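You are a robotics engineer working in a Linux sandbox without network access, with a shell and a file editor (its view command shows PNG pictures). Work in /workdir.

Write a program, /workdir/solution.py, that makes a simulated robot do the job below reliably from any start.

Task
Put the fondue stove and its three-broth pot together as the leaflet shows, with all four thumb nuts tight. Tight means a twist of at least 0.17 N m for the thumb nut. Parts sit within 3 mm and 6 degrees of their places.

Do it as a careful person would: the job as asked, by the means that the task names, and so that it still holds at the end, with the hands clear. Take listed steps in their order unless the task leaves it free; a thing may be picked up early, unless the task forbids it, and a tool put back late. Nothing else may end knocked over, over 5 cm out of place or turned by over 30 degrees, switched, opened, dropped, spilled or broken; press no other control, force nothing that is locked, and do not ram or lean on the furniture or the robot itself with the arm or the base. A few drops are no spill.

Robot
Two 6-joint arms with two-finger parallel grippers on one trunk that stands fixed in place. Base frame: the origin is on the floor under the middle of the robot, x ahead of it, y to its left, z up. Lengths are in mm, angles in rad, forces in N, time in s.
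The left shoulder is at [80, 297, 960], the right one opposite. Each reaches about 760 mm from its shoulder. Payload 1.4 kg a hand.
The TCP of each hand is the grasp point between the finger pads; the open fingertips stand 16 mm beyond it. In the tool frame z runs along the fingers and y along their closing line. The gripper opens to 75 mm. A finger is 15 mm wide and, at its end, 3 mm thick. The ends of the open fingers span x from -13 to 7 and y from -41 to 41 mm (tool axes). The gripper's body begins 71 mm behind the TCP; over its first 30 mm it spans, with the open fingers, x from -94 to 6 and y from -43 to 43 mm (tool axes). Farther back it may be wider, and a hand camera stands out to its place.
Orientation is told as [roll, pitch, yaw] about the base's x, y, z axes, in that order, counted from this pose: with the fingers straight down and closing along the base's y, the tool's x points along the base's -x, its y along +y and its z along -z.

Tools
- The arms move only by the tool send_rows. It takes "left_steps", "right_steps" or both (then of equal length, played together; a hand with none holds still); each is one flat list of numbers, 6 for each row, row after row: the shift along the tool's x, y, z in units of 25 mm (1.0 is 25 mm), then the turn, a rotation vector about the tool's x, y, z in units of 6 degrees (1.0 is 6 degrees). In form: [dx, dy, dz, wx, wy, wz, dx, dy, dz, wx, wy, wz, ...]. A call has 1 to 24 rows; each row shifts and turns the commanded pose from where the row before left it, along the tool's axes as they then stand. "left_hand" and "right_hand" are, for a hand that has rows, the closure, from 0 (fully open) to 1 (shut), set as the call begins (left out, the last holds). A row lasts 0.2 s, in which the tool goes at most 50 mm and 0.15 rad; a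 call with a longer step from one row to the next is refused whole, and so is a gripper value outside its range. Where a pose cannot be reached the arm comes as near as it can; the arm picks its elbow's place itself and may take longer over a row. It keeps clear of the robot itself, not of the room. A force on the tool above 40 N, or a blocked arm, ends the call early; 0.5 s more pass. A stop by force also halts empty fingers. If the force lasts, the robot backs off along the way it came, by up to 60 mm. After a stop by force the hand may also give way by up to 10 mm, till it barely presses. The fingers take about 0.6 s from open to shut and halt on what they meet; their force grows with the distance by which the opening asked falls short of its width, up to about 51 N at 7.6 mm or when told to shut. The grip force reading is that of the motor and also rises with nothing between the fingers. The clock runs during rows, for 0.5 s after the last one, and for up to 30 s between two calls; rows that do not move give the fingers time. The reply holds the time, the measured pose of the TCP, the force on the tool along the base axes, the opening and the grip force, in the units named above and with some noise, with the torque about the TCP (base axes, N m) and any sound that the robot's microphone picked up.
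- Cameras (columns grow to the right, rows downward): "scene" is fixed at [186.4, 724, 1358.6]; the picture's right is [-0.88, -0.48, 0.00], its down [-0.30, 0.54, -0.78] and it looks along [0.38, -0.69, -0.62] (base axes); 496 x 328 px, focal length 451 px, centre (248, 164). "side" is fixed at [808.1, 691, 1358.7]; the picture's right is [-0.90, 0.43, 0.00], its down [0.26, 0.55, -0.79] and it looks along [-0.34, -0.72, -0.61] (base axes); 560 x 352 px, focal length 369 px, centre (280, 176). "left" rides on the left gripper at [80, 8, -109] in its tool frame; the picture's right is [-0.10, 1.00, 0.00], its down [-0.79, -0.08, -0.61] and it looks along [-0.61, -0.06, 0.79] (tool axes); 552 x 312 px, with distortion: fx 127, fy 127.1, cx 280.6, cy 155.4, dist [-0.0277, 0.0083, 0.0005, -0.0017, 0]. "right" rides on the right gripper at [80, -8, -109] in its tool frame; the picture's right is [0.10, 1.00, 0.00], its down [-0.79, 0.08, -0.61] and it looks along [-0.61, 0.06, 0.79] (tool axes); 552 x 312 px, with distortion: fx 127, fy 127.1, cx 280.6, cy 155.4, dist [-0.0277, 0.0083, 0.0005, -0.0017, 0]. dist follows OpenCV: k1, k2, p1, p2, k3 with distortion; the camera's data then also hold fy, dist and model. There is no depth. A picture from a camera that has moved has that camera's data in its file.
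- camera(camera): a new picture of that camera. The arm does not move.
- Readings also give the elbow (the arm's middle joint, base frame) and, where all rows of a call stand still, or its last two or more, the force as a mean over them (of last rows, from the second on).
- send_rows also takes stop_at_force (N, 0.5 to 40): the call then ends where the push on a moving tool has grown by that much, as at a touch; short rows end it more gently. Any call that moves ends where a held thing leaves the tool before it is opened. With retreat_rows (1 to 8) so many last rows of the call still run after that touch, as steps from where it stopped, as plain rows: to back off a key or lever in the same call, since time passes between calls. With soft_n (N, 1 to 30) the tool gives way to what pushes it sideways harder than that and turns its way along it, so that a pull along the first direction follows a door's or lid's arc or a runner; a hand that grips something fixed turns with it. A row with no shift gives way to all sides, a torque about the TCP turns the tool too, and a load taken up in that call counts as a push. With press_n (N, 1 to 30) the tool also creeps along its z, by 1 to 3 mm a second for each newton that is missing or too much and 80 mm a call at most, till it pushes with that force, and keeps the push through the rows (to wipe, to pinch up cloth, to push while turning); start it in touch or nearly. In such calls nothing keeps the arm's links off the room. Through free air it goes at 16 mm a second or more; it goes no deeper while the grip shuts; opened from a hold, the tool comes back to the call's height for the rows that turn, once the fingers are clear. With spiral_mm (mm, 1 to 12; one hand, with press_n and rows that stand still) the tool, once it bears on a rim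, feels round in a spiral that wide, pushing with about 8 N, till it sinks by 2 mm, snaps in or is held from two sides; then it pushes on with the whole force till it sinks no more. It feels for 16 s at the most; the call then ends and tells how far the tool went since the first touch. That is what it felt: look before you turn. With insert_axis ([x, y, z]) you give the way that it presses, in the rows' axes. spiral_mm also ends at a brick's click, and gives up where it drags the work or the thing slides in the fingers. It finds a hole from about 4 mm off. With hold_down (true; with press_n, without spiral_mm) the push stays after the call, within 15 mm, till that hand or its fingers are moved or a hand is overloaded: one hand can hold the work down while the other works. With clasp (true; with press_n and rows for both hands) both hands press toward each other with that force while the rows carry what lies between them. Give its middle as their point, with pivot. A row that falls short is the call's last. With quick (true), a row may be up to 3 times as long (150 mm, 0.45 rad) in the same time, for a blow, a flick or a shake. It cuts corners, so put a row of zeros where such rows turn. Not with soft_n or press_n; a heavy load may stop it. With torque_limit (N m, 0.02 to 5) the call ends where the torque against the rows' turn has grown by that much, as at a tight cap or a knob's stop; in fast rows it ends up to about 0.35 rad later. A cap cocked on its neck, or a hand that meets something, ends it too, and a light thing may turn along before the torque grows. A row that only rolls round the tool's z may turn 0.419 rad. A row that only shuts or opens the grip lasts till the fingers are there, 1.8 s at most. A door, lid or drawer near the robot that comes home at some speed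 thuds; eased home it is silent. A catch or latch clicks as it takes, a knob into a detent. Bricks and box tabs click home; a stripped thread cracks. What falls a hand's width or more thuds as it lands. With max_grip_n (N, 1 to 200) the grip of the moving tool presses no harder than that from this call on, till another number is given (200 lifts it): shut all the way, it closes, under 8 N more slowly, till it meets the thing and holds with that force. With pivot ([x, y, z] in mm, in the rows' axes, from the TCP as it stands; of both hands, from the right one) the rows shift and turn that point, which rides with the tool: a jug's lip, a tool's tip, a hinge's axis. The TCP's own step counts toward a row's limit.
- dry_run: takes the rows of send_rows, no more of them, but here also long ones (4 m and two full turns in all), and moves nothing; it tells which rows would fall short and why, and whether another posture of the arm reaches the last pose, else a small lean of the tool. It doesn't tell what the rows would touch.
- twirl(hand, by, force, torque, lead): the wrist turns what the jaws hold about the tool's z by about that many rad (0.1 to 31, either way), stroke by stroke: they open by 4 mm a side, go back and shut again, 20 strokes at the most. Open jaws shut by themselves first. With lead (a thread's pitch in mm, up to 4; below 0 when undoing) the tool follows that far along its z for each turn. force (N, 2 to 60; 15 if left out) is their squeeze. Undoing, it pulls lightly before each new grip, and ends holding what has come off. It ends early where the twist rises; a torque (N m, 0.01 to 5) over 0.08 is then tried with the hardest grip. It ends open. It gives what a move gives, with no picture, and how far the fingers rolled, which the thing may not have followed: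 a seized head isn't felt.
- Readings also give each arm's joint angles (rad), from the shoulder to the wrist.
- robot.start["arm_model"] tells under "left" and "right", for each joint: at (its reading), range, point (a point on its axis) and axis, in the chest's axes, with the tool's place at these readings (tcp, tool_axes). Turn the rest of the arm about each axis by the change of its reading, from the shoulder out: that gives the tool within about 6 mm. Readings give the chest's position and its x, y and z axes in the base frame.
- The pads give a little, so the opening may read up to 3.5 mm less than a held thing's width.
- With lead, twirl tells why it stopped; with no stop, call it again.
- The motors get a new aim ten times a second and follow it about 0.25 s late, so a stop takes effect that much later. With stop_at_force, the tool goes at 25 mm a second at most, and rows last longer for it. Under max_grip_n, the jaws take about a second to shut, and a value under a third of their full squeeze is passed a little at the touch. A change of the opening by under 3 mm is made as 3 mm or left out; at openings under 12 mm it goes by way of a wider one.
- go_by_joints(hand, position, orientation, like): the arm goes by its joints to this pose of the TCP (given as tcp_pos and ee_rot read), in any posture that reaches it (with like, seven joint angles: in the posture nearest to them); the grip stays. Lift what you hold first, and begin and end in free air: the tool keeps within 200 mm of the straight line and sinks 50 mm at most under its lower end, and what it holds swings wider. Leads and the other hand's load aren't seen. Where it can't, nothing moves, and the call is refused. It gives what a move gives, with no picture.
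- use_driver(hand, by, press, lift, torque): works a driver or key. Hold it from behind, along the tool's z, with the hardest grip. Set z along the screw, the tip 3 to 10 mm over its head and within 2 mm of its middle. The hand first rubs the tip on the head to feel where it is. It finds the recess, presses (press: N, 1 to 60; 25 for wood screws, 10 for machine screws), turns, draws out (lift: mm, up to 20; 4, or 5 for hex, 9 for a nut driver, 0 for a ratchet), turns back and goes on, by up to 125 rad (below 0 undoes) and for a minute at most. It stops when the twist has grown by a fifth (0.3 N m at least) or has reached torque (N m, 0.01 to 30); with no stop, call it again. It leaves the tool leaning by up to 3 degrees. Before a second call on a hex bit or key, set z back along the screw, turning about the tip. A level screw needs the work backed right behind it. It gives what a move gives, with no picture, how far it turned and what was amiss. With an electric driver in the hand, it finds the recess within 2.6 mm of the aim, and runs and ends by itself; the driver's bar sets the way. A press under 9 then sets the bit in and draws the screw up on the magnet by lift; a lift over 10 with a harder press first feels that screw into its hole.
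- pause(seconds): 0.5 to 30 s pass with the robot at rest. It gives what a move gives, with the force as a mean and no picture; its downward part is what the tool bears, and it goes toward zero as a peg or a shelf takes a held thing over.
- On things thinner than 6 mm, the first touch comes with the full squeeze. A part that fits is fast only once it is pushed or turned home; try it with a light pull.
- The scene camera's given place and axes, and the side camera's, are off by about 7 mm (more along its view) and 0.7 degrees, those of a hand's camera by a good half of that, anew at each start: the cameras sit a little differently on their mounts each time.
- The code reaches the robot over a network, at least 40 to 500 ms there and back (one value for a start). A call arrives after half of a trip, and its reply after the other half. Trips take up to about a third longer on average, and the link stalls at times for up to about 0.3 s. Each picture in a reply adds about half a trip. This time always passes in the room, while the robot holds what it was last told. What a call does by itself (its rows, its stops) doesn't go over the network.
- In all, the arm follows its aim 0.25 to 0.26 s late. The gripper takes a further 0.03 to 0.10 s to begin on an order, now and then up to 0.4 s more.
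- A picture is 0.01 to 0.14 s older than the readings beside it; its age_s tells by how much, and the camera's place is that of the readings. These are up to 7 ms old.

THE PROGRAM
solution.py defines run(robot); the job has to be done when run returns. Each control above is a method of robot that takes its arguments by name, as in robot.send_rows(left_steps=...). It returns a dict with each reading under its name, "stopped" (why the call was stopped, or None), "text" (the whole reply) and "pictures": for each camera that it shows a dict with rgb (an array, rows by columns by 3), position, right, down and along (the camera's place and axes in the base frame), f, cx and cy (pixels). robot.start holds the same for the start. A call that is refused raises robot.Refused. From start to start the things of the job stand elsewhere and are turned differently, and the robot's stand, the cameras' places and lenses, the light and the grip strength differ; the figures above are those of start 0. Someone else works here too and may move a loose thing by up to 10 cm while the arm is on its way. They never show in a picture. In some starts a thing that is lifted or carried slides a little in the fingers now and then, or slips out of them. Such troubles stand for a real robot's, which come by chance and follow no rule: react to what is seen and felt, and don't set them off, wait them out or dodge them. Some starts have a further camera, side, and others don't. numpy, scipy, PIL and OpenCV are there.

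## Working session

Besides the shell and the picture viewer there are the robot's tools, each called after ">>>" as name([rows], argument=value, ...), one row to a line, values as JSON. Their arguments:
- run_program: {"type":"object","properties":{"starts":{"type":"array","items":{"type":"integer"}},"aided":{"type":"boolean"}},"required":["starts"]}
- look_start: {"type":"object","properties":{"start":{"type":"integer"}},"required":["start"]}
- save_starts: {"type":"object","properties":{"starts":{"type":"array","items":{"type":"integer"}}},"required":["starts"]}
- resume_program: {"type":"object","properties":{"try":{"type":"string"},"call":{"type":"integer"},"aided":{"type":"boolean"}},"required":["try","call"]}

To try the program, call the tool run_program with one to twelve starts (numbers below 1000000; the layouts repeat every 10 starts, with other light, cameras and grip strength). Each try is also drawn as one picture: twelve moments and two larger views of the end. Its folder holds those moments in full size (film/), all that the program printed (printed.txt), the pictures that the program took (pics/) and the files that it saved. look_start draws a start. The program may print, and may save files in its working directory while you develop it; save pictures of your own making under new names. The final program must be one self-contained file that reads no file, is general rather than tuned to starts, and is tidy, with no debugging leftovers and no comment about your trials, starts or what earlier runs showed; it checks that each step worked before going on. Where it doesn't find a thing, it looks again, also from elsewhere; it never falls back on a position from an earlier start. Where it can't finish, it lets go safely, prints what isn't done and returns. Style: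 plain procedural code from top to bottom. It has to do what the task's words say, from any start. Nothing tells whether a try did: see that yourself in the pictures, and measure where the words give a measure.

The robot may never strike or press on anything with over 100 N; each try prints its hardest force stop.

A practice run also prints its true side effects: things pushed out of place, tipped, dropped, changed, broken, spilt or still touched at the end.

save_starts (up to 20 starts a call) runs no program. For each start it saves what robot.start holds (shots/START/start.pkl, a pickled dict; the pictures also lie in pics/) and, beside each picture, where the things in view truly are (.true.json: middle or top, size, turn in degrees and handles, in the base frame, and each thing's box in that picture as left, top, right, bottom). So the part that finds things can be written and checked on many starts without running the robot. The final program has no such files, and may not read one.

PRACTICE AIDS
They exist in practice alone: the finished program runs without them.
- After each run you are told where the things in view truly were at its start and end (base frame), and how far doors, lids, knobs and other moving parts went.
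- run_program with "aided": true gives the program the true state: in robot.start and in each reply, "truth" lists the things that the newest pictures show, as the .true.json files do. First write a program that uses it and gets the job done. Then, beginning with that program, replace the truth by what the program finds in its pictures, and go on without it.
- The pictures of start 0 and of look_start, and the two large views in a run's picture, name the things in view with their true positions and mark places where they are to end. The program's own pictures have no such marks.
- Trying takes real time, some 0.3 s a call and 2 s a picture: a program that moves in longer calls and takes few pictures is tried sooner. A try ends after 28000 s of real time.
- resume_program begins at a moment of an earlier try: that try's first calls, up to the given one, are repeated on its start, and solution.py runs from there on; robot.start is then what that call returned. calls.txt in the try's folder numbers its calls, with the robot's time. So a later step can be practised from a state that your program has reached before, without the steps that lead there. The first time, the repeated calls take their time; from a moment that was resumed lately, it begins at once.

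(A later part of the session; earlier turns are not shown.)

>>> run_program(starts=[0,1,2,3,4,5,6,7,8,9])

```text
start 0: the program ran to its end; ended at 38 s after 35 calls; force stops 0; side effects: none; picture: runs/006_start0/film.png
truly, at the start (base frame, mm): steel drip dish middle [661.0, 322.0, 750.0], turned 44.0 degrees; black burner cup middle [381.0, -110.0, 754.0], turned -90.0 degrees; blue fuel tin middle [309.0, -24.0, 759.0], turned 147.0 degrees; brass flame cover middle [391.0, 14.0, 749.0], turned -92.0 degrees; snuffer lid middle [375.0, 148.0, 751.0], turned -119.0 degrees; wooden leg middle [473.0, 276.0, 780.0], turned 106.0 degrees; wooden leg middle [423.0, 356.0, 780.0], turned -14.0 degrees; wooden leg middle [390.0, -49.0, 780.0], turned -88.0 degrees; wooden leg middle [362.0, 268.0, 780.0], turned 123.0 degrees; black support ring middle [637.0, 149.0, 745.0], turned 84.0 degrees; red enamel pot middle [590.0, -267.0, 785.0], turned -89.0 degrees; three-way divider middle [410.0, -416.0, 788.0], turned -95.0 degrees; splash guard middle [407.0, -236.0, 751.0], turned -97.0 degrees; thumb nut middle [424.0, 223.0, 746.0], turned -33.0 degrees; thumb nut middle [450.0, 79.0, 746.0], turned -178.0 degrees; thumb nut middle [490.0, 128.0, 746.0], turned 77.0 degrees
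truly, at the end (base frame, mm): steel drip dish middle [661.0, 322.0, 750.0], turned 44.0 degrees; black burner cup middle [381.0, -110.0, 754.0], turned -90.0 degrees; blue fuel tin middle [309.0, -24.0, 759.0], turned 147.0 degrees; brass flame cover middle [391.0, 14.0, 749.0], turned -92.0 degrees; snuffer lid middle [375.0, 148.0, 751.0], turned -119.0 degrees; wooden leg middle [473.0, 276.0, 780.0], turned 106.0 degrees; wooden leg middle [423.0, 356.0, 780.0], turned -14.0 degrees; wooden leg middle [390.0, -49.0, 780.0], turned -88.0 degrees; wooden leg middle [362.0, 268.0, 780.0], turned 123.0 degrees; black support ring middle [637.0, 149.0, 745.0], turned 84.0 degrees; red enamel pot middle [590.0, -267.0, 785.0], turned -89.0 degrees; three-way divider middle [410.0, -416.0, 788.0], turned -95.0 degrees; splash guard middle [407.0, -236.0, 751.0], turned -97.0 degrees; thumb nut middle [424.0, 223.0, 746.0], turned -33.0 degrees; thumb nut middle [450.0, 79.0, 746.0], turned -178.0 degrees; thumb nut middle [490.0, 128.0, 746.0], turned 77.0 degrees
(0, 0, 0) [-1.5 -0.2 -0.8] [-0.2   0.55 -0.  ]
(0, 0, 0) [ 0.9  0.8 -0.4] [-0.07 -0.32 -0.04]
(0, 0, 0) [ 0.7 -0.2  0.4] [ 0.12 -0.07  0.07]
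(0, 0, -10) [1.5 0.6 2.3] [-0.03 -0.31 -0.11]
(0, 0, -5) [-0.3  0.3 -0.7] [ 0.16 -0.18  0.07]
(0, 0, -5) [ 0.1 -1.2  1.1] [ 0.05 -0.4  -0.08]
(2, 0, 0) [-0.1  0.4  1. ] [ 0.08 -0.09  0.03]
(0, 2, 0) [-0.8 -0.6  0.9] [-0.    0.01  0.11]
(-2, 0, 0) [1.8 0.1 2. ] [ 0.16 -0.18  0.07]
(0, -2, 0) [ 0.7 -0.9 -1. ] [-0.02  0.06 -0.23]
(0, 0, 10) [-0.   1.  -0.7] [-0.    0.01  0.11]
(0, 0, -10) [ 0.  -0.4  1.3] [ 0.16 -0.18  0.07]
(1, 1, 0) [-1.   0.3  0.3] [ 0.04 -0.1   0.11]
(0, 0, -3) [ 0.6 -0.8  0.2] [ 0.04 -0.1  -0.12]
(0, 0, -3) [ 1.1 -0.   1. ] [ 0.13 -0.37 -0.  ]
[[ 0.07  0.03 -0.15  0.08  0.04 -0.06]
 [ 0.03  0.26  0.07  0.49  0.4   0.47]]
[[-0.05 -0.02 -0.09  0.06  0.    0.03]
 [ 0.03  0.39  0.37  0.12  0.57  0.57]]
DEV calls 36 pics 13 real 22 cpu 0

start 1: the program ran to its end; ended at 44 s after 35 calls; force stops 0; side effects: none; picture: runs/006_start1/film.png
truly, at the start (base frame, mm): steel drip dish middle [706.0, 379.0, 750.0], turned -95.0 degrees; black burner cup middle [435.0, -58.0, 754.0], turned -85.0 degrees; blue fuel tin middle [414.0, 35.0, 759.0], turned -111.0 degrees; brass flame cover middle [425.0, 131.0, 749.0], turned -98.0 degrees; snuffer lid middle [535.0, 259.0, 751.0], turned 82.0 degrees; wooden leg middle [459.0, 360.0, 780.0], turned -118.0 degrees; wooden leg middle [506.0, 407.0, 780.0], turned 105.0 degrees; wooden leg middle [516.0, 141.0, 780.0], turned -1.0 degrees; wooden leg middle [475.0, 202.0, 780.0], turned -37.0 degrees; black support ring middle [686.0, 198.0, 745.0], turned -79.0 degrees; red enamel pot middle [641.0, -247.0, 785.0], turned -90.0 degrees; three-way divider middle [398.0, -353.0, 788.0], turned 18.0 degrees; splash guard middle [449.0, -195.0, 751.0], turned -94.0 degrees; thumb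 nut middle [390.0, 435.0, 746.0], turned -101.0 degrees; thumb nut middle [506.0, 353.0, 746.0], turned 13.0 degrees; thumb nut middle [577.0, 326.0, 746.0], turned 120.0 degrees
truly, at the end (base frame, mm): steel drip dish middle [706.0, 379.0, 750.0], turned -95.0 degrees; black burner cup middle [435.0, -58.0, 754.0], turned -85.0 degrees; blue fuel tin middle [414.0, 35.0, 759.0], turned -111.0 degrees; brass flame cover middle [425.0, 131.0, 749.0], turned -98.0 degrees; snuffer lid middle [535.0, 259.0, 751.0], turned 82.0 degrees; wooden leg middle [459.0, 360.0, 780.0], turned -118.0 degrees; wooden leg middle [506.0, 407.0, 780.0], turned 105.0 degrees; wooden leg middle [516.0, 141.0, 780.0], turned -1.0 degrees; wooden leg middle [475.0, 202.0, 780.0], turned -37.0 degrees; black support ring middle [686.0, 198.0, 745.0], turned -79.0 degrees; red enamel pot middle [641.0, -247.0, 785.0], turned -90.0 degrees; three-way divider middle [398.0, -353.0, 788.0], turned 18.0 degrees; splash guard middle [449.0, -195.0, 751.0], turned -94.0 degrees; thumb nut middle [390.0, 435.0, 746.0], turned -101.0 degrees; thumb nut middle [506.0, 353.0, 746.0], turned 13.0 degrees; thumb nut middle [577.0, 326.0, 746.0], turned 120.0 degrees
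(0, 0, 0) [2.9 0.5 0.2] [-0.21  0.05 -0.04]
(0, 0, 0) [ 0.9  0.9 -1.1] [ 0.01 -0.29  0.04]
(0, 0, 0) [-0.5 -0.4  0.4] [ 0.28 -0.13  0.07]
(0, 0, -10) [-0.3  0.   3.6] [ 0.28 -0.26  0.03]
(0, 0, -5) [-0.9  1.   1.3] [ 0.16 -0.18  0.18]
(0, 0, -5) [-0.7 -0.   0.7] [ 0.12 -0.07  0.07]
(2, 0, 0) [-1.7 -0.1 -1.1] [0.   0.25 0.07]
(0, 2, 0) [-0.9  0.1 -0.7] [-0.04  0.11  0.11]
(-2, 0, 0) [-0.4 -0.6 -0. ] [0.08 0.04 0.07]
(0, -2, 0) [ 0.2  0.3 -0.2] [ 0.16 -0.18 -0.04]
(0, 0, 10) [-0.4  0.5 -1.5] [-0.04  0.11 -0.  ]
(0, 0, -10) [0.3 1.1 0.7] [-0.05 -0.13  0.15]
(1, 1, 0) [-0.3  0.3  0.3] [ 0.16 -0.18  0.07]
(0, 0, -3) [-0.3 -0.5  0.6] [0.04 0.14 0.01]
(0, 0, -3) [0.1 0.  0.2] [0.02 0.08 0.03]
[[ 0.03 -0.13  0.16 -0.04  0.1   0.1 ]
 [ 0.04  0.29  0.12  0.68  0.33  0.5 ]]
[[-0.03 -0.08  0.15 -0.1  -0.08 -0.07]
 [ 0.04  0.08  0.12  0.26  0.53  0.62]]
DEV calls 36 pics 13 real 24 cpu 0

start 2: the program ran to its end; ended at 43 s after 35 calls; force stops 0; side effects: none; picture: runs/006_start2/film.png
truly, at the start (base frame, mm): steel drip dish middle [714.0, 367.0, 750.0], turned -32.0 degrees; black burner cup middle [495.0, 14.0, 754.0], turned 86.0 degrees; blue fuel tin middle [414.0, -11.0, 759.0], turned 9.0 degrees; brass flame cover middle [481.0, 112.0, 749.0], turned -90.0 degrees; snuffer lid middle [443.0, 188.0, 751.0], turned 104.0 degrees; wooden leg middle [567.0, 223.0, 780.0], turned 97.0 degrees; wooden leg middle [418.0, 120.0, 780.0], turned -118.0 degrees; wooden leg middle [582.0, 383.0, 780.0], turned -51.0 degrees; wooden leg middle [534.0, 327.0, 780.0], turned 111.0 degrees; black support ring middle [699.0, 201.0, 745.0], turned -90.0 degrees; red enamel pot middle [755.0, -246.0, 785.0], turned -83.0 degrees; three-way divider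 middle [588.0, -380.0, 788.0], turned 109.0 degrees; splash guard middle [546.0, -207.0, 751.0], turned -100.0 degrees; thumb nut middle [495.0, 426.0, 746.0], turned -32.0 degrees; thumb nut middle [438.0, 300.0, 746.0], turned -87.0 degrees; thumb nut middle [499.0, 279.0, 746.0], turned -75.0 degrees
truly, at the end (base frame, mm): steel drip dish middle [714.0, 367.0, 750.0], turned -32.0 degrees; black burner cup middle [495.0, 14.0, 754.0], turned 86.0 degrees; blue fuel tin middle [414.0, -11.0, 759.0], turned 9.0 degrees; brass flame cover middle [481.0, 112.0, 749.0], turned -90.0 degrees; snuffer lid middle [443.0, 188.0, 751.0], turned 104.0 degrees; wooden leg middle [567.0, 223.0, 780.0], turned 97.0 degrees; wooden leg middle [418.0, 120.0, 780.0], turned -118.0 degrees; wooden leg middle [582.0, 383.0, 780.0], turned -51.0 degrees; wooden leg middle [534.0, 327.0, 780.0], turned 111.0 degrees; black support ring middle [699.0, 201.0, 745.0], turned -90.0 degrees; red enamel pot middle [755.0, -246.0, 785.0], turned -83.0 degrees; three-way divider middle [588.0, -380.0, 788.0], turned 109.0 degrees; splash guard middle [546.0, -207.0, 751.0], turned -100.0 degrees; thumb nut middle [495.0, 426.0, 746.0], turned -32.0 degrees; thumb nut middle [438.0, 300.0, 746.0], turned -87.0 degrees; thumb nut middle [499.0, 279.0, 746.0], turned -75.0 degrees
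(0, 0, 0) [-0.3  1.  -2. ] [-0.39  0.42  0.1 ]
(0, 0, 0) [ 1.1 -0.2 -1.1] [ 0.12 -0.19 -0.25]
(0, 0, 0) [-0.  -0.4 -1.5] [ 0.04  0.14 -0.04]
(0, 0, -10) [-0.1 -0.9 -0.2] [-0.25 -0.21 -0.15]
(0, 0, -5) [-0.3 -0.2  2.7] [-0.09 -0.27 -0.15]
(0, 0, -5) [-0.4 -1.3  3. ] [-0.11 -0.34 -0.19]
(2, 0, 0) [-0.3 -1.3  3.7] [-0.03 -0.67 -0.34]
(0, 2, 0) [-0.2 -0.5  2.1] [ 0.03 -0.22  0.07]
(-2, 0, 0) [-0.3 -1.   0.6] [-0.04  0.11 -0.12]
(0, -2, 0) [-0.1 -0.8 -0.4] [ 0.04 -0.1  -0.23]
(0, 0, 10) [-0.  -0.9  1. ] [ 0.08 -0.21 -0.18]
(0, 0, -10) [-0.8 -1.  -0.6] [-0.06  0.17 -0.18]
(1, 1, 0) [ 0.5 -0.3  1.3] [ 0.04 -0.1  -0.12]
(0, 0, -3) [-1.1 -0.8  0. ] [-0.06  0.17 -0.12]
(0, 0, -3) [-0.7 -0.5  0.7] [-0.06  0.17 -0.12]
[[-0.01 -0.08  0.03 -0.05  0.14  0.03]
 [ 0.03  0.27  0.22  0.7   0.27  0.52]]
[[ 0.1   0.27 -0.39 -0.04  0.09  0.16]
 [ 0.03  0.37  0.54  0.39  0.48  0.59]]
DEV calls 36 pics 13 real 24 cpu 0

start 3: the program ran to its end; ended at 48 s after 35 calls; force stops 0; side effects: none; picture: runs/006_start3/film.png
truly, at the start (base frame, mm): steel drip dish middle [734.0, 280.0, 750.0], turned 174.0 degrees; black burner cup middle [485.0, -135.0, 754.0], turned -72.0 degrees; blue fuel tin middle [479.0, -19.0, 759.0], turned 108.0 degrees; brass flame cover middle [474.0, 89.0, 749.0], turned 136.0 degrees; snuffer lid middle [426.0, 185.0, 751.0], turned -15.0 degrees; wooden leg middle [507.0, 279.0, 780.0], turned -25.0 degrees; wooden leg middle [556.0, 318.0, 780.0], turned 57.0 degrees; wooden leg middle [636.0, 224.0, 780.0], turned -152.0 degrees; wooden leg middle [547.0, 229.0, 780.0], turned 160.0 degrees; black support ring middle [685.0, 101.0, 745.0], turned -85.0 degrees; red enamel pot middle [714.0, -343.0, 785.0], turned -70.0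 degrees; three-way divider middle [510.0, -443.0, 788.0], turned -1.0 degrees; splash guard middle [509.0, -286.0, 751.0], turned -86.0 degrees; thumb nut middle [463.0, 325.0, 746.0], turned 8.0 degrees; thumb nut middle [526.0, 165.0, 746.0], turned 173.0 degrees; thumb nut middle [555.0, 83.0, 746.0], turned -26.0 degrees
truly, at the end (base frame, mm): steel drip dish middle [734.0, 280.0, 750.0], turned 174.0 degrees; black burner cup middle [485.0, -135.0, 754.0], turned -72.0 degrees; blue fuel tin middle [479.0, -19.0, 759.0], turned 108.0 degrees; brass flame cover middle [474.0, 89.0, 749.0], turned 136.0 degrees; snuffer lid middle [426.0, 185.0, 751.0], turned -15.0 degrees; wooden leg middle [507.0, 279.0, 780.0], turned -25.0 degrees; wooden leg middle [556.0, 318.0, 780.0], turned 57.0 degrees; wooden leg middle [636.0, 224.0, 780.0], turned -152.0 degrees; wooden leg middle [547.0, 229.0, 780.0], turned 160.0 degrees; black support ring middle [685.0, 101.0, 745.0], turned -85.0 degrees; red enamel pot middle [714.0, -343.0, 785.0], turned -70.0 degrees; three-way divider middle [510.0, -443.0, 788.0], turned -1.0 degrees; splash guard middle [509.0, -286.0, 751.0], turned -86.0 degrees; thumb nut middle [463.0, 325.0, 746.0], turned 8.0 degrees; thumb nut middle [526.0, 165.0, 746.0], turned 173.0 degrees; thumb nut middle [555.0, 83.0, 746.0], turned -26.0 degrees
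(0, 0, 0) [1.7 0.6 2.4] [ 0.26 -0.45 -0.04]
(0, 0, 0) [-0.3 -0.1 -1.4] [-0.08 -0.02 -0.08]
(0, 0, 0) [ 1.7  0.6 -0. ] [ 0.08 -0.21 -0.  ]
(0, 0, -10) [2.2 1.1 0.8] [ 0.04 -0.1  -0.  ]
(0, 0, -5) [-0.1  0.4 -0.7] [-0.    0.01 -0.  ]
(0, 0, -5) [ 1.1  0.8 -1.2] [ 0.04 -0.1   0.11]
(2, 0, 0) [3.4 1.6 2.5] [ 0.23 -0.52  0.03]
(0, 2, 0) [0.7 0.8 1.1] [ 0.16 -0.06 -0.12]
(-2, 0, 0) [-0.2  0.5 -2.7] [-0.18  0.49 -0.  ]
(0, -2, 0) [-1.6  0.5 -3.7] [-0.26  0.46  0.04]
(0, 0, 10) [0.4 1.4 0.4] [-0.03 -0.18  0.09]
(0, 0, -10) [-2.  -0.4 -1.4] [-0.22  0.35  0.15]
(1, 1, 0) [0.1 0.1 0.7] [-0.01 -0.24 -0.08]
(0, 0, -3) [-1.3  0.4 -1.2] [0.16 0.19 0.18]
(0, 0, -3) [-1.1  0.1 -1.8] [-0.17  0.07  0.  ]
[[ 0.1   0.05 -0.23  0.04  0.   -0.03]
 [ 0.03  0.33  0.19  0.58  0.23  0.44]]
[[ 0.04  0.01 -0.36  0.36 -0.07 -0.07]
 [ 0.12  0.03  0.03  0.41  0.45  0.63]]
DEV calls 36 pics 13 real 26 cpu 0

start 4: the program ran to its end; ended at 41 s after 35 calls; force stops 0; side effects: none; picture: runs/006_start4/film.png
truly, at the start (base frame, mm): steel drip dish middle [709.0, 278.0, 750.0], turned -140.0 degrees; black burner cup middle [446.0, -154.0, 754.0], turned 151.0 degrees; blue fuel tin middle [418.0, -66.0, 759.0], turned -93.0 degrees; brass flame cover middle [417.0, 43.0, 749.0], turned 143.0 degrees; snuffer lid middle [507.0, 316.0, 751.0], turned -3.0 degrees; wooden leg middle [509.0, 64.0, 780.0], turned 66.0 degrees; wooden leg middle [518.0, 115.0, 780.0], turned -93.0 degrees; wooden leg middle [403.0, 246.0, 780.0], turned -168.0 degrees; wooden leg middle [447.0, 313.0, 780.0], turned -31.0 degrees; black support ring middle [678.0, 98.0, 745.0], turned -81.0 degrees; red enamel pot middle [666.0, -356.0, 785.0], turned 96.0 degrees; three-way divider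 middle [468.0, -453.0, 788.0], turned 88.0 degrees; splash guard middle [497.0, -296.0, 751.0], turned -89.0 degrees; thumb nut middle [400.0, 332.0, 746.0], turned 149.0 degrees; thumb nut middle [384.0, 149.0, 746.0], turned -81.0 degrees; thumb nut middle [531.0, 165.0, 746.0], turned -5.0 degrees
truly, at the end (base frame, mm): steel drip dish middle [709.0, 278.0, 750.0], turned -140.0 degrees; black burner cup middle [446.0, -154.0, 754.0], turned 151.0 degrees; blue fuel tin middle [418.0, -66.0, 759.0], turned -93.0 degrees; brass flame cover middle [417.0, 43.0, 749.0], turned 143.0 degrees; snuffer lid middle [507.0, 316.0, 751.0], turned -3.0 degrees; wooden leg middle [509.0, 64.0, 780.0], turned 66.0 degrees; wooden leg middle [518.0, 115.0, 780.0], turned -93.0 degrees; wooden leg middle [403.0, 246.0, 780.0], turned -168.0 degrees; wooden leg middle [447.0, 313.0, 780.0], turned -31.0 degrees; black support ring middle [678.0, 98.0, 745.0], turned -81.0 degrees; red enamel pot middle [666.0, -356.0, 785.0], turned 96.0 degrees; three-way divider middle [468.0, -453.0, 788.0], turned 88.0 degrees; splash guard middle [497.0, -296.0, 751.0], turned -89.0 degrees; thumb nut middle [400.0, 332.0, 746.0], turned 149.0 degrees; thumb nut middle [384.0, 149.0, 746.0], turned -81.0 degrees; thumb nut middle [531.0, 165.0, 746.0], turned -5.0 degrees
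(0, 0, 0) [-1.8  0.5 -0.2] [-0.08 -0.02 -0.08]
(0, 0, 0) [-0.1 -0.6  0.5] [-0.13 -0.28  0.21]
(0, 0, 0) [1.2 0.4 2.5] [ 0.3  -0.31 -0.03]
(0, 0, -10) [-1.1 -0.8 -2. ] [-0.27  0.09 -0.19]
(0, 0, -5) [-0.4 -0.7 -1.4] [-0.22  0.35 -0.13]
(0, 0, -5) [1.3 0.2 0.7] [ 0.12 -0.32  0.17]
(2, 0, 0) [ 1.7 -0.2  2.2] [ 0.05 -0.4  -0.19]
(0, 2, 0) [1.3 0.3 1. ] [ 0.26 -0.2  -0.09]
(-2, 0, 0) [ 1.7 -0.   2.9] [ 0.13 -0.37 -0.  ]
(0, -2, 0) [-0.   0.4  0.2] [ 0.08  0.04 -0.04]
(0, 0, 10) [ 1.3 -0.6  0.9] [ 0.08 -0.09 -0.25]
(0, 0, -10) [0.5 1.1 1.1] [-0.02  0.18 -0.08]
(1, 1, 0) [-0.4  0.2 -0.2] [ 0.08  0.04 -0.04]
(0, 0, -3) [ 0.4 -0.3  0.8] [ 0.12 -0.07 -0.04]
(0, 0, -3) [ 1.1 -1.1  0.2] [-0.08 -0.02 -0.08]
[[-0.03 -0.15  0.04 -0.23  0.02  0.11]
 [ 0.03  0.29  0.19  0.66  0.39  0.54]]
[[ 0.09 -0.07 -0.13  0.25  0.03  0.01]
 [ 0.03  0.13  0.03  0.38  0.39  0.38]]
DEV calls 36 pics 13 real 22 cpu 0

start 5: the program ran to its end; ended at 39 s after 35 calls; force stops 0; side effects: none; picture: runs/006_start5/film.png
truly, at the start (base frame, mm): steel drip dish middle [635.0, 243.0, 750.0], turned -175.0 degrees; black burner cup middle [442.0, -219.0, 754.0], turned 155.0 degrees; blue fuel tin middle [501.0, 93.0, 759.0], turned 24.0 degrees; brass flame cover middle [504.0, 9.0, 749.0], turned -103.0 degrees; snuffer lid middle [416.0, 78.0, 751.0], turned -92.0 degrees; wooden leg middle [421.0, 155.0, 780.0], turned -40.0 degrees; wooden leg middle [511.0, 230.0, 780.0], turned -72.0 degrees; wooden leg middle [381.0, 212.0, 780.0], turned -160.0 degrees; wooden leg middle [597.0, 161.0, 780.0], turned 16.0 degrees; black support ring middle [662.0, 46.0, 745.0], turned -90.0 degrees; red enamel pot middle [682.0, -437.0, 785.0], turned 92.0 degrees; three-way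 divider middle [494.0, -532.0, 788.0], turned -87.0 degrees; splash guard middle [507.0, -363.0, 751.0], turned 4.0 degrees; thumb nut middle [430.0, 223.0, 746.0], turned -164.0 degrees; thumb nut middle [368.0, -152.0, 746.0], turned -163.0 degrees; thumb nut middle [363.0, 2.0, 746.0], turned 66.0 degrees
truly, at the end (base frame, mm): steel drip dish middle [635.0, 243.0, 750.0], turned -175.0 degrees; black burner cup middle [442.0, -219.0, 754.0], turned 155.0 degrees; blue fuel tin middle [501.0, 93.0, 759.0], turned 24.0 degrees; brass flame cover middle [504.0, 9.0, 749.0], turned -103.0 degrees; snuffer lid middle [416.0, 78.0, 751.0], turned -92.0 degrees; wooden leg middle [421.0, 155.0, 780.0], turned -40.0 degrees; wooden leg middle [511.0, 230.0, 780.0], turned -72.0 degrees; wooden leg middle [381.0, 212.0, 780.0], turned -160.0 degrees; wooden leg middle [597.0, 161.0, 780.0], turned 16.0 degrees; black support ring middle [662.0, 46.0, 745.0], turned -90.0 degrees; red enamel pot middle [682.0, -437.0, 785.0], turned 92.0 degrees; three-way divider middle [494.0, -532.0, 788.0], turned -87.0 degrees; splash guard middle [507.0, -363.0, 751.0], turned 4.0 degrees; thumb nut middle [430.0, 223.0, 746.0], turned -164.0 degrees; thumb nut middle [368.0, -152.0, 746.0], turned -163.0 degrees; thumb nut middle [363.0, 2.0, 746.0], turned 66.0 degrees
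(0, 0, 0) [-1.9 -0.  -0.2] [-0.43  0.28  0.26]
(0, 0, 0) [ 2.2 -0.2  0.1] [ 0.34 -0.3  -0.33]
(0, 0, 0) [-0.1 -0.2 -1.3] [ 0.04  0.14 -0.27]
(0, 0, -10) [0.5 0.6 1.3] [ 0.04 -0.1   0.11]
(0, 0, -5) [1.4 0.4 0.2] [ 0.04 -0.1  -0.12]
(0, 0, -5) [ 0.1 -0.3 -0.6] [ 0.12 -0.07 -0.04]
(2, 0, 0) [ 0.5  0.2 -0.1] [ 0.1  -0.26 -0.  ]
(0, 2, 0) [ 1.1 -0.   0.9] [ 0.06 -0.15 -0.12]
(-2, 0, 0) [-0.3 -0.1 -2.4] [-0.04  0.11 -0.12]
(0, -2, 0) [-0.1  0.4 -1.4] [-0.    0.01 -0.12]
(0, 0, 10) [ 0.2 -0.2 -0.6] [-0.    0.01 -0.12]
(0, 0, -10) [-0.1  0.6 -0.7] [-0.    0.13 -0.08]
(1, 1, 0) [-0.8 -0.3 -0.4] [-0.    0.13 -0.08]
(0, 0, -3) [ 0.9 -0.   0.7] [ 0.12 -0.19 -0.08]
(0, 0, -3) [0.6 0.6 0.2] [0.08 0.04 0.07]
[[-0.09 -0.08 -0.1   0.05 -0.03  0.01]
 [ 0.05  0.24  0.17  0.6   0.45  0.37]]
[[-0.09 -0.02  0.16 -0.23 -0.05  0.  ]
 [ 0.06  0.12  0.03  0.58  0.35  0.5 ]]
DEV calls 36 pics 13 real 22 cpu 0

start 6: the program ran to its end; ended at 50 s after 35 calls; force stops 0; side effects: none; picture: runs/006_start6/film.png
truly, at the start (base frame, mm): steel drip dish middle [577.0, 315.0, 750.0], turned 117.0 degrees; black burner cup middle [347.0, -124.0, 754.0], turned -80.0 degrees; blue fuel tin middle [325.0, -11.0, 759.0], turned -124.0 degrees; brass flame cover middle [423.0, 300.0, 749.0], turned 11.0 degrees; snuffer lid middle [309.0, 161.0, 751.0], turned -79.0 degrees; wooden leg middle [372.0, 201.0, 780.0], turned 23.0 degrees; wooden leg middle [429.0, 228.0, 780.0], turned -112.0 degrees; wooden leg middle [376.0, 83.0, 780.0], turned 104.0 degrees; wooden leg middle [373.0, 147.0, 780.0], turned 142.0 degrees; black support ring middle [598.0, 145.0, 745.0], turned -88.0 degrees; red enamel pot middle [583.0, -242.0, 785.0], turned -3.0 degrees; three-way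 divider middle [305.0, -435.0, 788.0], turned 104.0 degrees; splash guard middle [362.0, -246.0, 751.0], turned -90.0 degrees; thumb nut middle [303.0, 356.0, 746.0], turned -45.0 degrees; thumb nut middle [388.0, 367.0, 746.0], turned 45.0 degrees; thumb nut middle [455.0, 178.0, 746.0], turned 86.0 degrees
truly, at the end (base frame, mm): steel drip dish middle [577.0, 315.0, 750.0], turned 117.0 degrees; black burner cup middle [347.0, -124.0, 754.0], turned -80.0 degrees; blue fuel tin middle [325.0, -11.0, 759.0], turned -124.0 degrees; brass flame cover middle [423.0, 300.0, 749.0], turned 11.0 degrees; snuffer lid middle [309.0, 161.0, 751.0], turned -79.0 degrees; wooden leg middle [372.0, 201.0, 780.0], turned 23.0 degrees; wooden leg middle [429.0, 228.0, 780.0], turned -112.0 degrees; wooden leg middle [376.0, 83.0, 780.0], turned 104.0 degrees; wooden leg middle [373.0, 147.0, 780.0], turned 142.0 degrees; black support ring middle [598.0, 145.0, 745.0], turned -88.0 degrees; red enamel pot middle [583.0, -242.0, 785.0], turned -3.0 degrees; three-way divider middle [305.0, -435.0, 788.0], turned 104.0 degrees; splash guard middle [362.0, -246.0, 751.0], turned -90.0 degrees; thumb nut middle [303.0, 356.0, 746.0], turned -45.0 degrees; thumb nut middle [388.0, 367.0, 746.0], turned 45.0 degrees; thumb nut middle [455.0, 178.0, 746.0], turned 86.0 degrees
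(0, 0, 0) [-1.   0.  -0.2] [-0.    0.01 -0.  ]
(0, 0, 0) [2.7 1.  1.8] [ 0.13 -0.37 -0.12]
(0, 0, 0) [-0.  -0.4 -1. ] [-0.04  0.11  0.17]
(0, 0, -10) [-0.6 -0.7 -0.2] [ 0.01  0.5  -0.26]
(0, 0, -5) [-0.1 -0.7 -0.7] [-0.17  0.07  0.  ]
(0, 0, -5) [-0.6  0.4  0.2] [0.08 0.04 0.18]
(2, 0, 0) [1.5 0.1 2.2] [ 0.09 -0.26 -0.23]
(0, 2, 0) [-0.9 -1.2 -1.2] [ 0.02  0.2  -0.22]
(-2, 0, 0) [-0.2 -1.6 -1.4] [-0.04  0.11 -0.23]
(0, -2, 0) [-0.1 -1.4  0.1] [ 0.04  0.02 -0.37]
(0, 0, 10) [ 0.8 -0.  -0.5] [ 0.18 -0.23 -0.04]
(0, 0, -10) [ 0.2 -0.2  0.4] [-0.01 -0.24  0.04]
(1, 1, 0) [ 1.4 -0.8  1.4] [ 0.1  -0.26 -0.  ]
(0, 0, -3) [-0.2 -0.1  1.2] [-0.12  0.08  0.04]
(0, 0, -3) [-0.9 -0.4 -0.4] [ 0.08  0.16 -0.07]
[[-0.    0.03 -0.01 -0.11  0.01  0.02]
 [ 0.03  0.23  0.14  0.58  0.29  0.48]]
[[ 0.12 -0.14  0.3  -0.27 -0.03  0.11]
 [ 0.03  0.29  0.16  0.52  0.44  0.42]]
DEV calls 36 pics 13 real 27 cpu 0

start 7: the program ran to its end; ended at 41 s after 35 calls; force stops 0; side effects: none; picture: runs/006_start7/film.png
truly, at the start (base frame, mm): steel drip dish middle [742.0, 328.0, 750.0], turned 112.0 degrees; black burner cup middle [441.0, -103.0, 754.0], turned -94.0 degrees; blue fuel tin middle [531.0, 147.0, 759.0], turned 105.0 degrees; brass flame cover middle [438.0, 32.0, 749.0], turned 7.0 degrees; snuffer lid middle [417.0, 135.0, 751.0], turned -75.0 degrees; wooden leg middle [553.0, 372.0, 780.0], turned 166.0 degrees; wooden leg middle [529.0, 253.0, 780.0], turned -50.0 degrees; wooden leg middle [462.0, 295.0, 780.0], turned -140.0 degrees; wooden leg middle [406.0, 338.0, 780.0], turned 118.0 degrees; black support ring middle [683.0, 143.0, 745.0], turned -96.0 degrees; red enamel pot middle [717.0, -310.0, 785.0], turned -91.0 degrees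; three-way divider middle [463.0, -397.0, 788.0], turned -88.0 degrees; splash guard middle [459.0, -232.0, 751.0], turned -85.0 degrees; thumb nut middle [492.0, 366.0, 746.0], turned -151.0 degrees; thumb nut middle [429.0, 232.0, 746.0], turned 4.0 degrees; thumb nut middle [593.0, 327.0, 746.0], turned 103.0 degrees
truly, at the end (base frame, mm): steel drip dish middle [742.0, 328.0, 750.0], turned 112.0 degrees; black burner cup middle [441.0, -103.0, 754.0], turned -94.0 degrees; blue fuel tin middle [531.0, 147.0, 759.0], turned 105.0 degrees; brass flame cover middle [438.0, 32.0, 749.0], turned 7.0 degrees; snuffer lid middle [417.0, 135.0, 751.0], turned -75.0 degrees; wooden leg middle [553.0, 372.0, 780.0], turned 166.0 degrees; wooden leg middle [529.0, 253.0, 780.0], turned -50.0 degrees; wooden leg middle [462.0, 295.0, 780.0], turned -140.0 degrees; wooden leg middle [406.0, 338.0, 780.0], turned 118.0 degrees; black support ring middle [683.0, 143.0, 745.0], turned -96.0 degrees; red enamel pot middle [717.0, -310.0, 785.0], turned -91.0 degrees; three-way divider middle [463.0, -397.0, 788.0], turned -88.0 degrees; splash guard middle [459.0, -232.0, 751.0], turned -85.0 degrees; thumb nut middle [492.0, 366.0, 746.0], turned -151.0 degrees; thumb nut middle [429.0, 232.0, 746.0], turned 4.0 degrees; thumb nut middle [593.0, 327.0, 746.0], turned 103.0 degrees
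(0, 0, 0) [-1.6  0.4  0.1] [-0.43 -0.09  0.14]
(0, 0, 0) [ 0.7 -0.   0.6] [ 0.04 -0.1  -0.29]
(0, 0, 0) [-2.5  0.  -2.7] [0.23 0.52 0.04]
(0, 0, -10) [-0.1 -0.  -1.8] [-0.18  0.25 -0.25]
(0, 0, -5) [0.6 0.4 2.4] [ 0.12 -0.07 -0.16]
(0, 0, -5) [-0.5 -0.  -1.4] [ 0.12 -0.07 -0.16]
(2, 0, 0) [1.9 1.1 2.3] [ 0.29 -0.56 -0.22]
(0, 2, 0) [-0.2  0.5  1. ] [ 0.04 -0.1  -0.  ]
(-2, 0, 0) [-0.5 -0.2  0.3] [-0.02  0.06 -0.  ]
(0, -2, 0) [-0.8  0.4 -0.1] [ 0.04 -0.1  -0.  ]
(0, 0, 10) [1.5 0.5 2.6] [ 0.13 -0.37 -0.12]
(0, 0, -10) [-0.6 -0.7 -0.3] [ 0.04  0.14 -0.04]
(1, 1, 0) [-0.  -0.5 -0.1] [-0.1   0.03 -0.08]
(0, 0, -3) [0.2 1.  0.3] [-0.    0.01 -0.  ]
(0, 0, -3) [1.4 0.1 1.5] [ 0.12 -0.07 -0.04]
[[-0.02 -0.11  0.08 -0.09 -0.    0.09]
 [ 0.04  0.24  0.12  0.65  0.47  0.34]]
[[ 0.04  0.35 -0.79  0.36 -0.01  0.14]
 [ 0.03  0.3   0.2   0.39  0.38  0.47]]
DEV calls 36 pics 13 real 23 cpu 0

start 8: the program ran to its end; ended at 53 s after 35 calls; force stops 0; side effects: none; picture: runs/006_start8/film.png
truly, at the start (base frame, mm): steel drip dish middle [786.0, 295.0, 750.0], turned 12.0 degrees; black burner cup middle [428.0, -116.0, 754.0], turned 69.0 degrees; blue fuel tin middle [437.0, -22.0, 759.0], turned 110.0 degrees; brass flame cover middle [431.0, 62.0, 749.0], turned -90.0 degrees; snuffer lid middle [483.0, 282.0, 751.0], turned -47.0 degrees; wooden leg middle [555.0, 271.0, 780.0], turned -43.0 degrees; wooden leg middle [416.0, 304.0, 780.0], turned -163.0 degrees; wooden leg middle [664.0, 292.0, 780.0], turned -82.0 degrees; wooden leg middle [417.0, 190.0, 780.0], turned 123.0 degrees; black support ring middle [708.0, 137.0, 745.0], turned 178.0 degrees; red enamel pot middle [705.0, -261.0, 785.0], turned -89.0 degrees; three-way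 divider middle [500.0, -401.0, 788.0], turned -62.0 degrees; splash guard middle [471.0, -245.0, 751.0], turned -90.0 degrees; thumb nut middle [512.0, 109.0, 746.0], turned -42.0 degrees; thumb nut middle [606.0, 299.0, 746.0], turned 69.0 degrees; thumb nut middle [411.0, 123.0, 746.0], turned 95.0 degrees
truly, at the end (base frame, mm): steel drip dish middle [786.0, 295.0, 750.0], turned 12.0 degrees; black burner cup middle [428.0, -116.0, 754.0], turned 69.0 degrees; blue fuel tin middle [437.0, -22.0, 759.0], turned 110.0 degrees; brass flame cover middle [431.0, 62.0, 749.0], turned -90.0 degrees; snuffer lid middle [483.0, 282.0, 751.0], turned -47.0 degrees; wooden leg middle [555.0, 271.0, 780.0], turned -43.0 degrees; wooden leg middle [416.0, 304.0, 780.0], turned -163.0 degrees; wooden leg middle [664.0, 292.0, 780.0], turned -82.0 degrees; wooden leg middle [417.0, 190.0, 780.0], turned 123.0 degrees; black support ring middle [708.0, 137.0, 745.0], turned 178.0 degrees; red enamel pot middle [705.0, -261.0, 785.0], turned -89.0 degrees; three-way divider middle [500.0, -401.0, 788.0], turned -62.0 degrees; splash guard middle [471.0, -245.0, 751.0], turned -90.0 degrees; thumb nut middle [512.0, 109.0, 746.0], turned -42.0 degrees; thumb nut middle [606.0, 299.0, 746.0], turned 69.0 degrees; thumb nut middle [411.0, 123.0, 746.0], turned 95.0 degrees
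(0, 0, 0) [-0.9  1.2  1.3] [-0.17  0.07  0.12]
(0, 0, 0) [ 0.3  0.5 -2.2] [0.12 0.05 0.11]
(0, 0, 0) [0.4 0.2 0.3] [ 0.2  -0.29  0.07]
(0, 0, -10) [-0.3 -0.2 -0.9] [-0.    0.01 -0.12]
(0, 0, -5) [ 0.2  0.9 -0.3] [ 0.12 -0.07  0.18]
(0, 0, -5) [0.3 0.5 0.5] [ 0.08 -0.21 -0.06]
(2, 0, 0) [0.1 0.4 1.2] [0.08 0.04 0.07]
(0, 2, 0) [0.  0.5 0.9] [ 0.24 -0.15  0.03]
(-2, 0, 0) [1.2 0.5 0.9] [ 0.04 -0.1  -0.  ]
(0, -2, 0) [ 0.   0.2 -0.6] [-0.   -0.12 -0.04]
(0, 0, 10) [ 0.6 -0.5 -1. ] [ 0.04 -0.1  -0.  ]
(0, 0, -10) [0.8 0.2 1.6] [-0.14  0.14 -0.08]
(1, 1, 0) [0.5 1.1 0. ] [ 0.08 -0.21  0.11]
(0, 0, -3) [-0.  -0.1  0.7] [ 0.08  0.04 -0.22]
(0, 0, -3) [-0.7  0.1 -0.5] [ 0.12 -0.07 -0.04]
[[-0.05 -0.01 -0.18  0.12  0.02 -0.09]
 [ 0.04  0.24  0.16  0.66  0.25  0.5 ]]
[[-0.07 -0.09  0.06 -0.16 -0.06  0.04]
 [ 0.06  0.14  0.06  0.45  0.41  0.48]]
DEV calls 36 pics 13 real 27 cpu 0

start 9: the program ran to its end; ended at 48 s after 35 calls; force stops 0; side effects: none; picture: runs/006_start9/film.png
truly, at the start (base frame, mm): steel drip dish middle [515.0, 261.0, 750.0], turned -164.0 degrees; black burner cup middle [307.0, -159.0, 754.0], turned -10.0 degrees; blue fuel tin middle [342.0, -75.0, 759.0], turned -82.0 degrees; brass flame cover middle [293.0, 15.0, 749.0], turned 154.0 degrees; snuffer lid middle [338.0, 107.0, 751.0], turned -111.0 degrees; wooden leg middle [345.0, 232.0, 780.0], turned -97.0 degrees; wooden leg middle [656.0, 265.0, 780.0], turned -107.0 degrees; wooden leg middle [678.0, 219.0, 780.0], turned -113.0 degrees; wooden leg middle [280.0, 321.0, 780.0], turned 148.0 degrees; black support ring middle [536.0, 98.0, 745.0], turned -97.0 degrees; red enamel pot middle [612.0, -405.0, 785.0], turned -85.0 degrees; three-way divider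 middle [355.0, -451.0, 788.0], turned -107.0 degrees; splash guard middle [337.0, -289.0, 751.0], turned -88.0 degrees; thumb nut middle [403.0, 133.0, 746.0], turned -153.0 degrees; thumb nut middle [338.0, 299.0, 746.0], turned 158.0 degrees; thumb nut middle [400.0, 41.0, 746.0], turned 27.0 degrees
truly, at the end (base frame, mm): steel drip dish middle [515.0, 261.0, 750.0], turned -164.0 degrees; black burner cup middle [307.0, -159.0, 754.0], turned -10.0 degrees; blue fuel tin middle [342.0, -75.0, 759.0], turned -82.0 degrees; brass flame cover middle [293.0, 15.0, 749.0], turned 154.0 degrees; snuffer lid middle [338.0, 107.0, 751.0], turned -111.0 degrees; wooden leg middle [345.0, 232.0, 780.0], turned -97.0 degrees; wooden leg middle [656.0, 265.0, 780.0], turned -107.0 degrees; wooden leg middle [678.0, 219.0, 780.0], turned -113.0 degrees; wooden leg middle [280.0, 321.0, 780.0], turned 148.0 degrees; black support ring middle [536.0, 98.0, 745.0], turned -97.0 degrees; red enamel pot middle [612.0, -405.0, 785.0], turned -85.0 degrees; three-way divider middle [355.0, -451.0, 788.0], turned -107.0 degrees; splash guard middle [337.0, -289.0, 751.0], turned -88.0 degrees; thumb nut middle [403.0, 133.0, 746.0], turned -153.0 degrees; thumb nut middle [338.0, 299.0, 746.0], turned 158.0 degrees; thumb nut middle [400.0, 41.0, 746.0], turned 27.0 degrees
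(0, 0, 0) [-1.  -0.4 -0.7] [-0.09 -0.27 -0.04]
(0, 0, 0) [2.6 0.9 1.5] [ 0.13 -0.61  0.15]
(0, 0, 0) [-0.2 -1.  -1.7] [-0.08  0.22 -0.  ]
(0, 0, -10) [-0.7 -1.4 -1.2] [-0.2   0.55 -0.23]
(0, 0, -5) [-0.  -0.   0.3] [0.04 0.14 0.18]
(0, 0, -5) [-0.5 -0.6 -1.4] [-0.1   0.28 -0.18]
(2, 0, 0) [1.2 0.4 2.4] [ 0.18 -0.23 -0.04]
(0, 2, 0) [-0.8 -0.9 -0.3] [-0.02  0.06 -0.  ]
(-2, 0, 0) [ 0.3 -0.5 -0.8] [-0.02  0.06 -0.  ]
(0, -2, 0) [ 0.9 -0.1 -0.9] [ 0.04  0.14 -0.04]
(0, 0, 10) [ 1.   0.1 -0.7] [-0.09 -0.27 -0.04]
(0, 0, -10) [-0.5  1.   1.2] [-0.    0.01  0.11]
(1, 1, 0) [1.3 0.5 2.4] [ 0.05 -0.4  -0.08]
(0, 0, -3) [ 0.6  0.4 -1.4] [-0.    0.01  0.11]
(0, 0, -3) [-0.3 -0.5 -1.1] [-0.1   0.03 -0.08]
[[-0.04  0.   -0.11  0.11 -0.02 -0.07]
 [ 0.04  0.21  0.27  0.66  0.42  0.58]]
[[-0.08 -0.07  0.09 -0.15 -0.01 -0.28]
 [ 0.06  0.12  0.03  0.55  0.39  0.39]]
DEV calls 36 pics 13 real 26 cpu 0
```

```bash
ls /workdir/runs
```

```text
002_start8
003_start8
004_start6
005_start9
006_start0
006_start1
006_start2
006_start3
006_start4
006_start5
006_start6
006_start7
006_start8
006_start9
```

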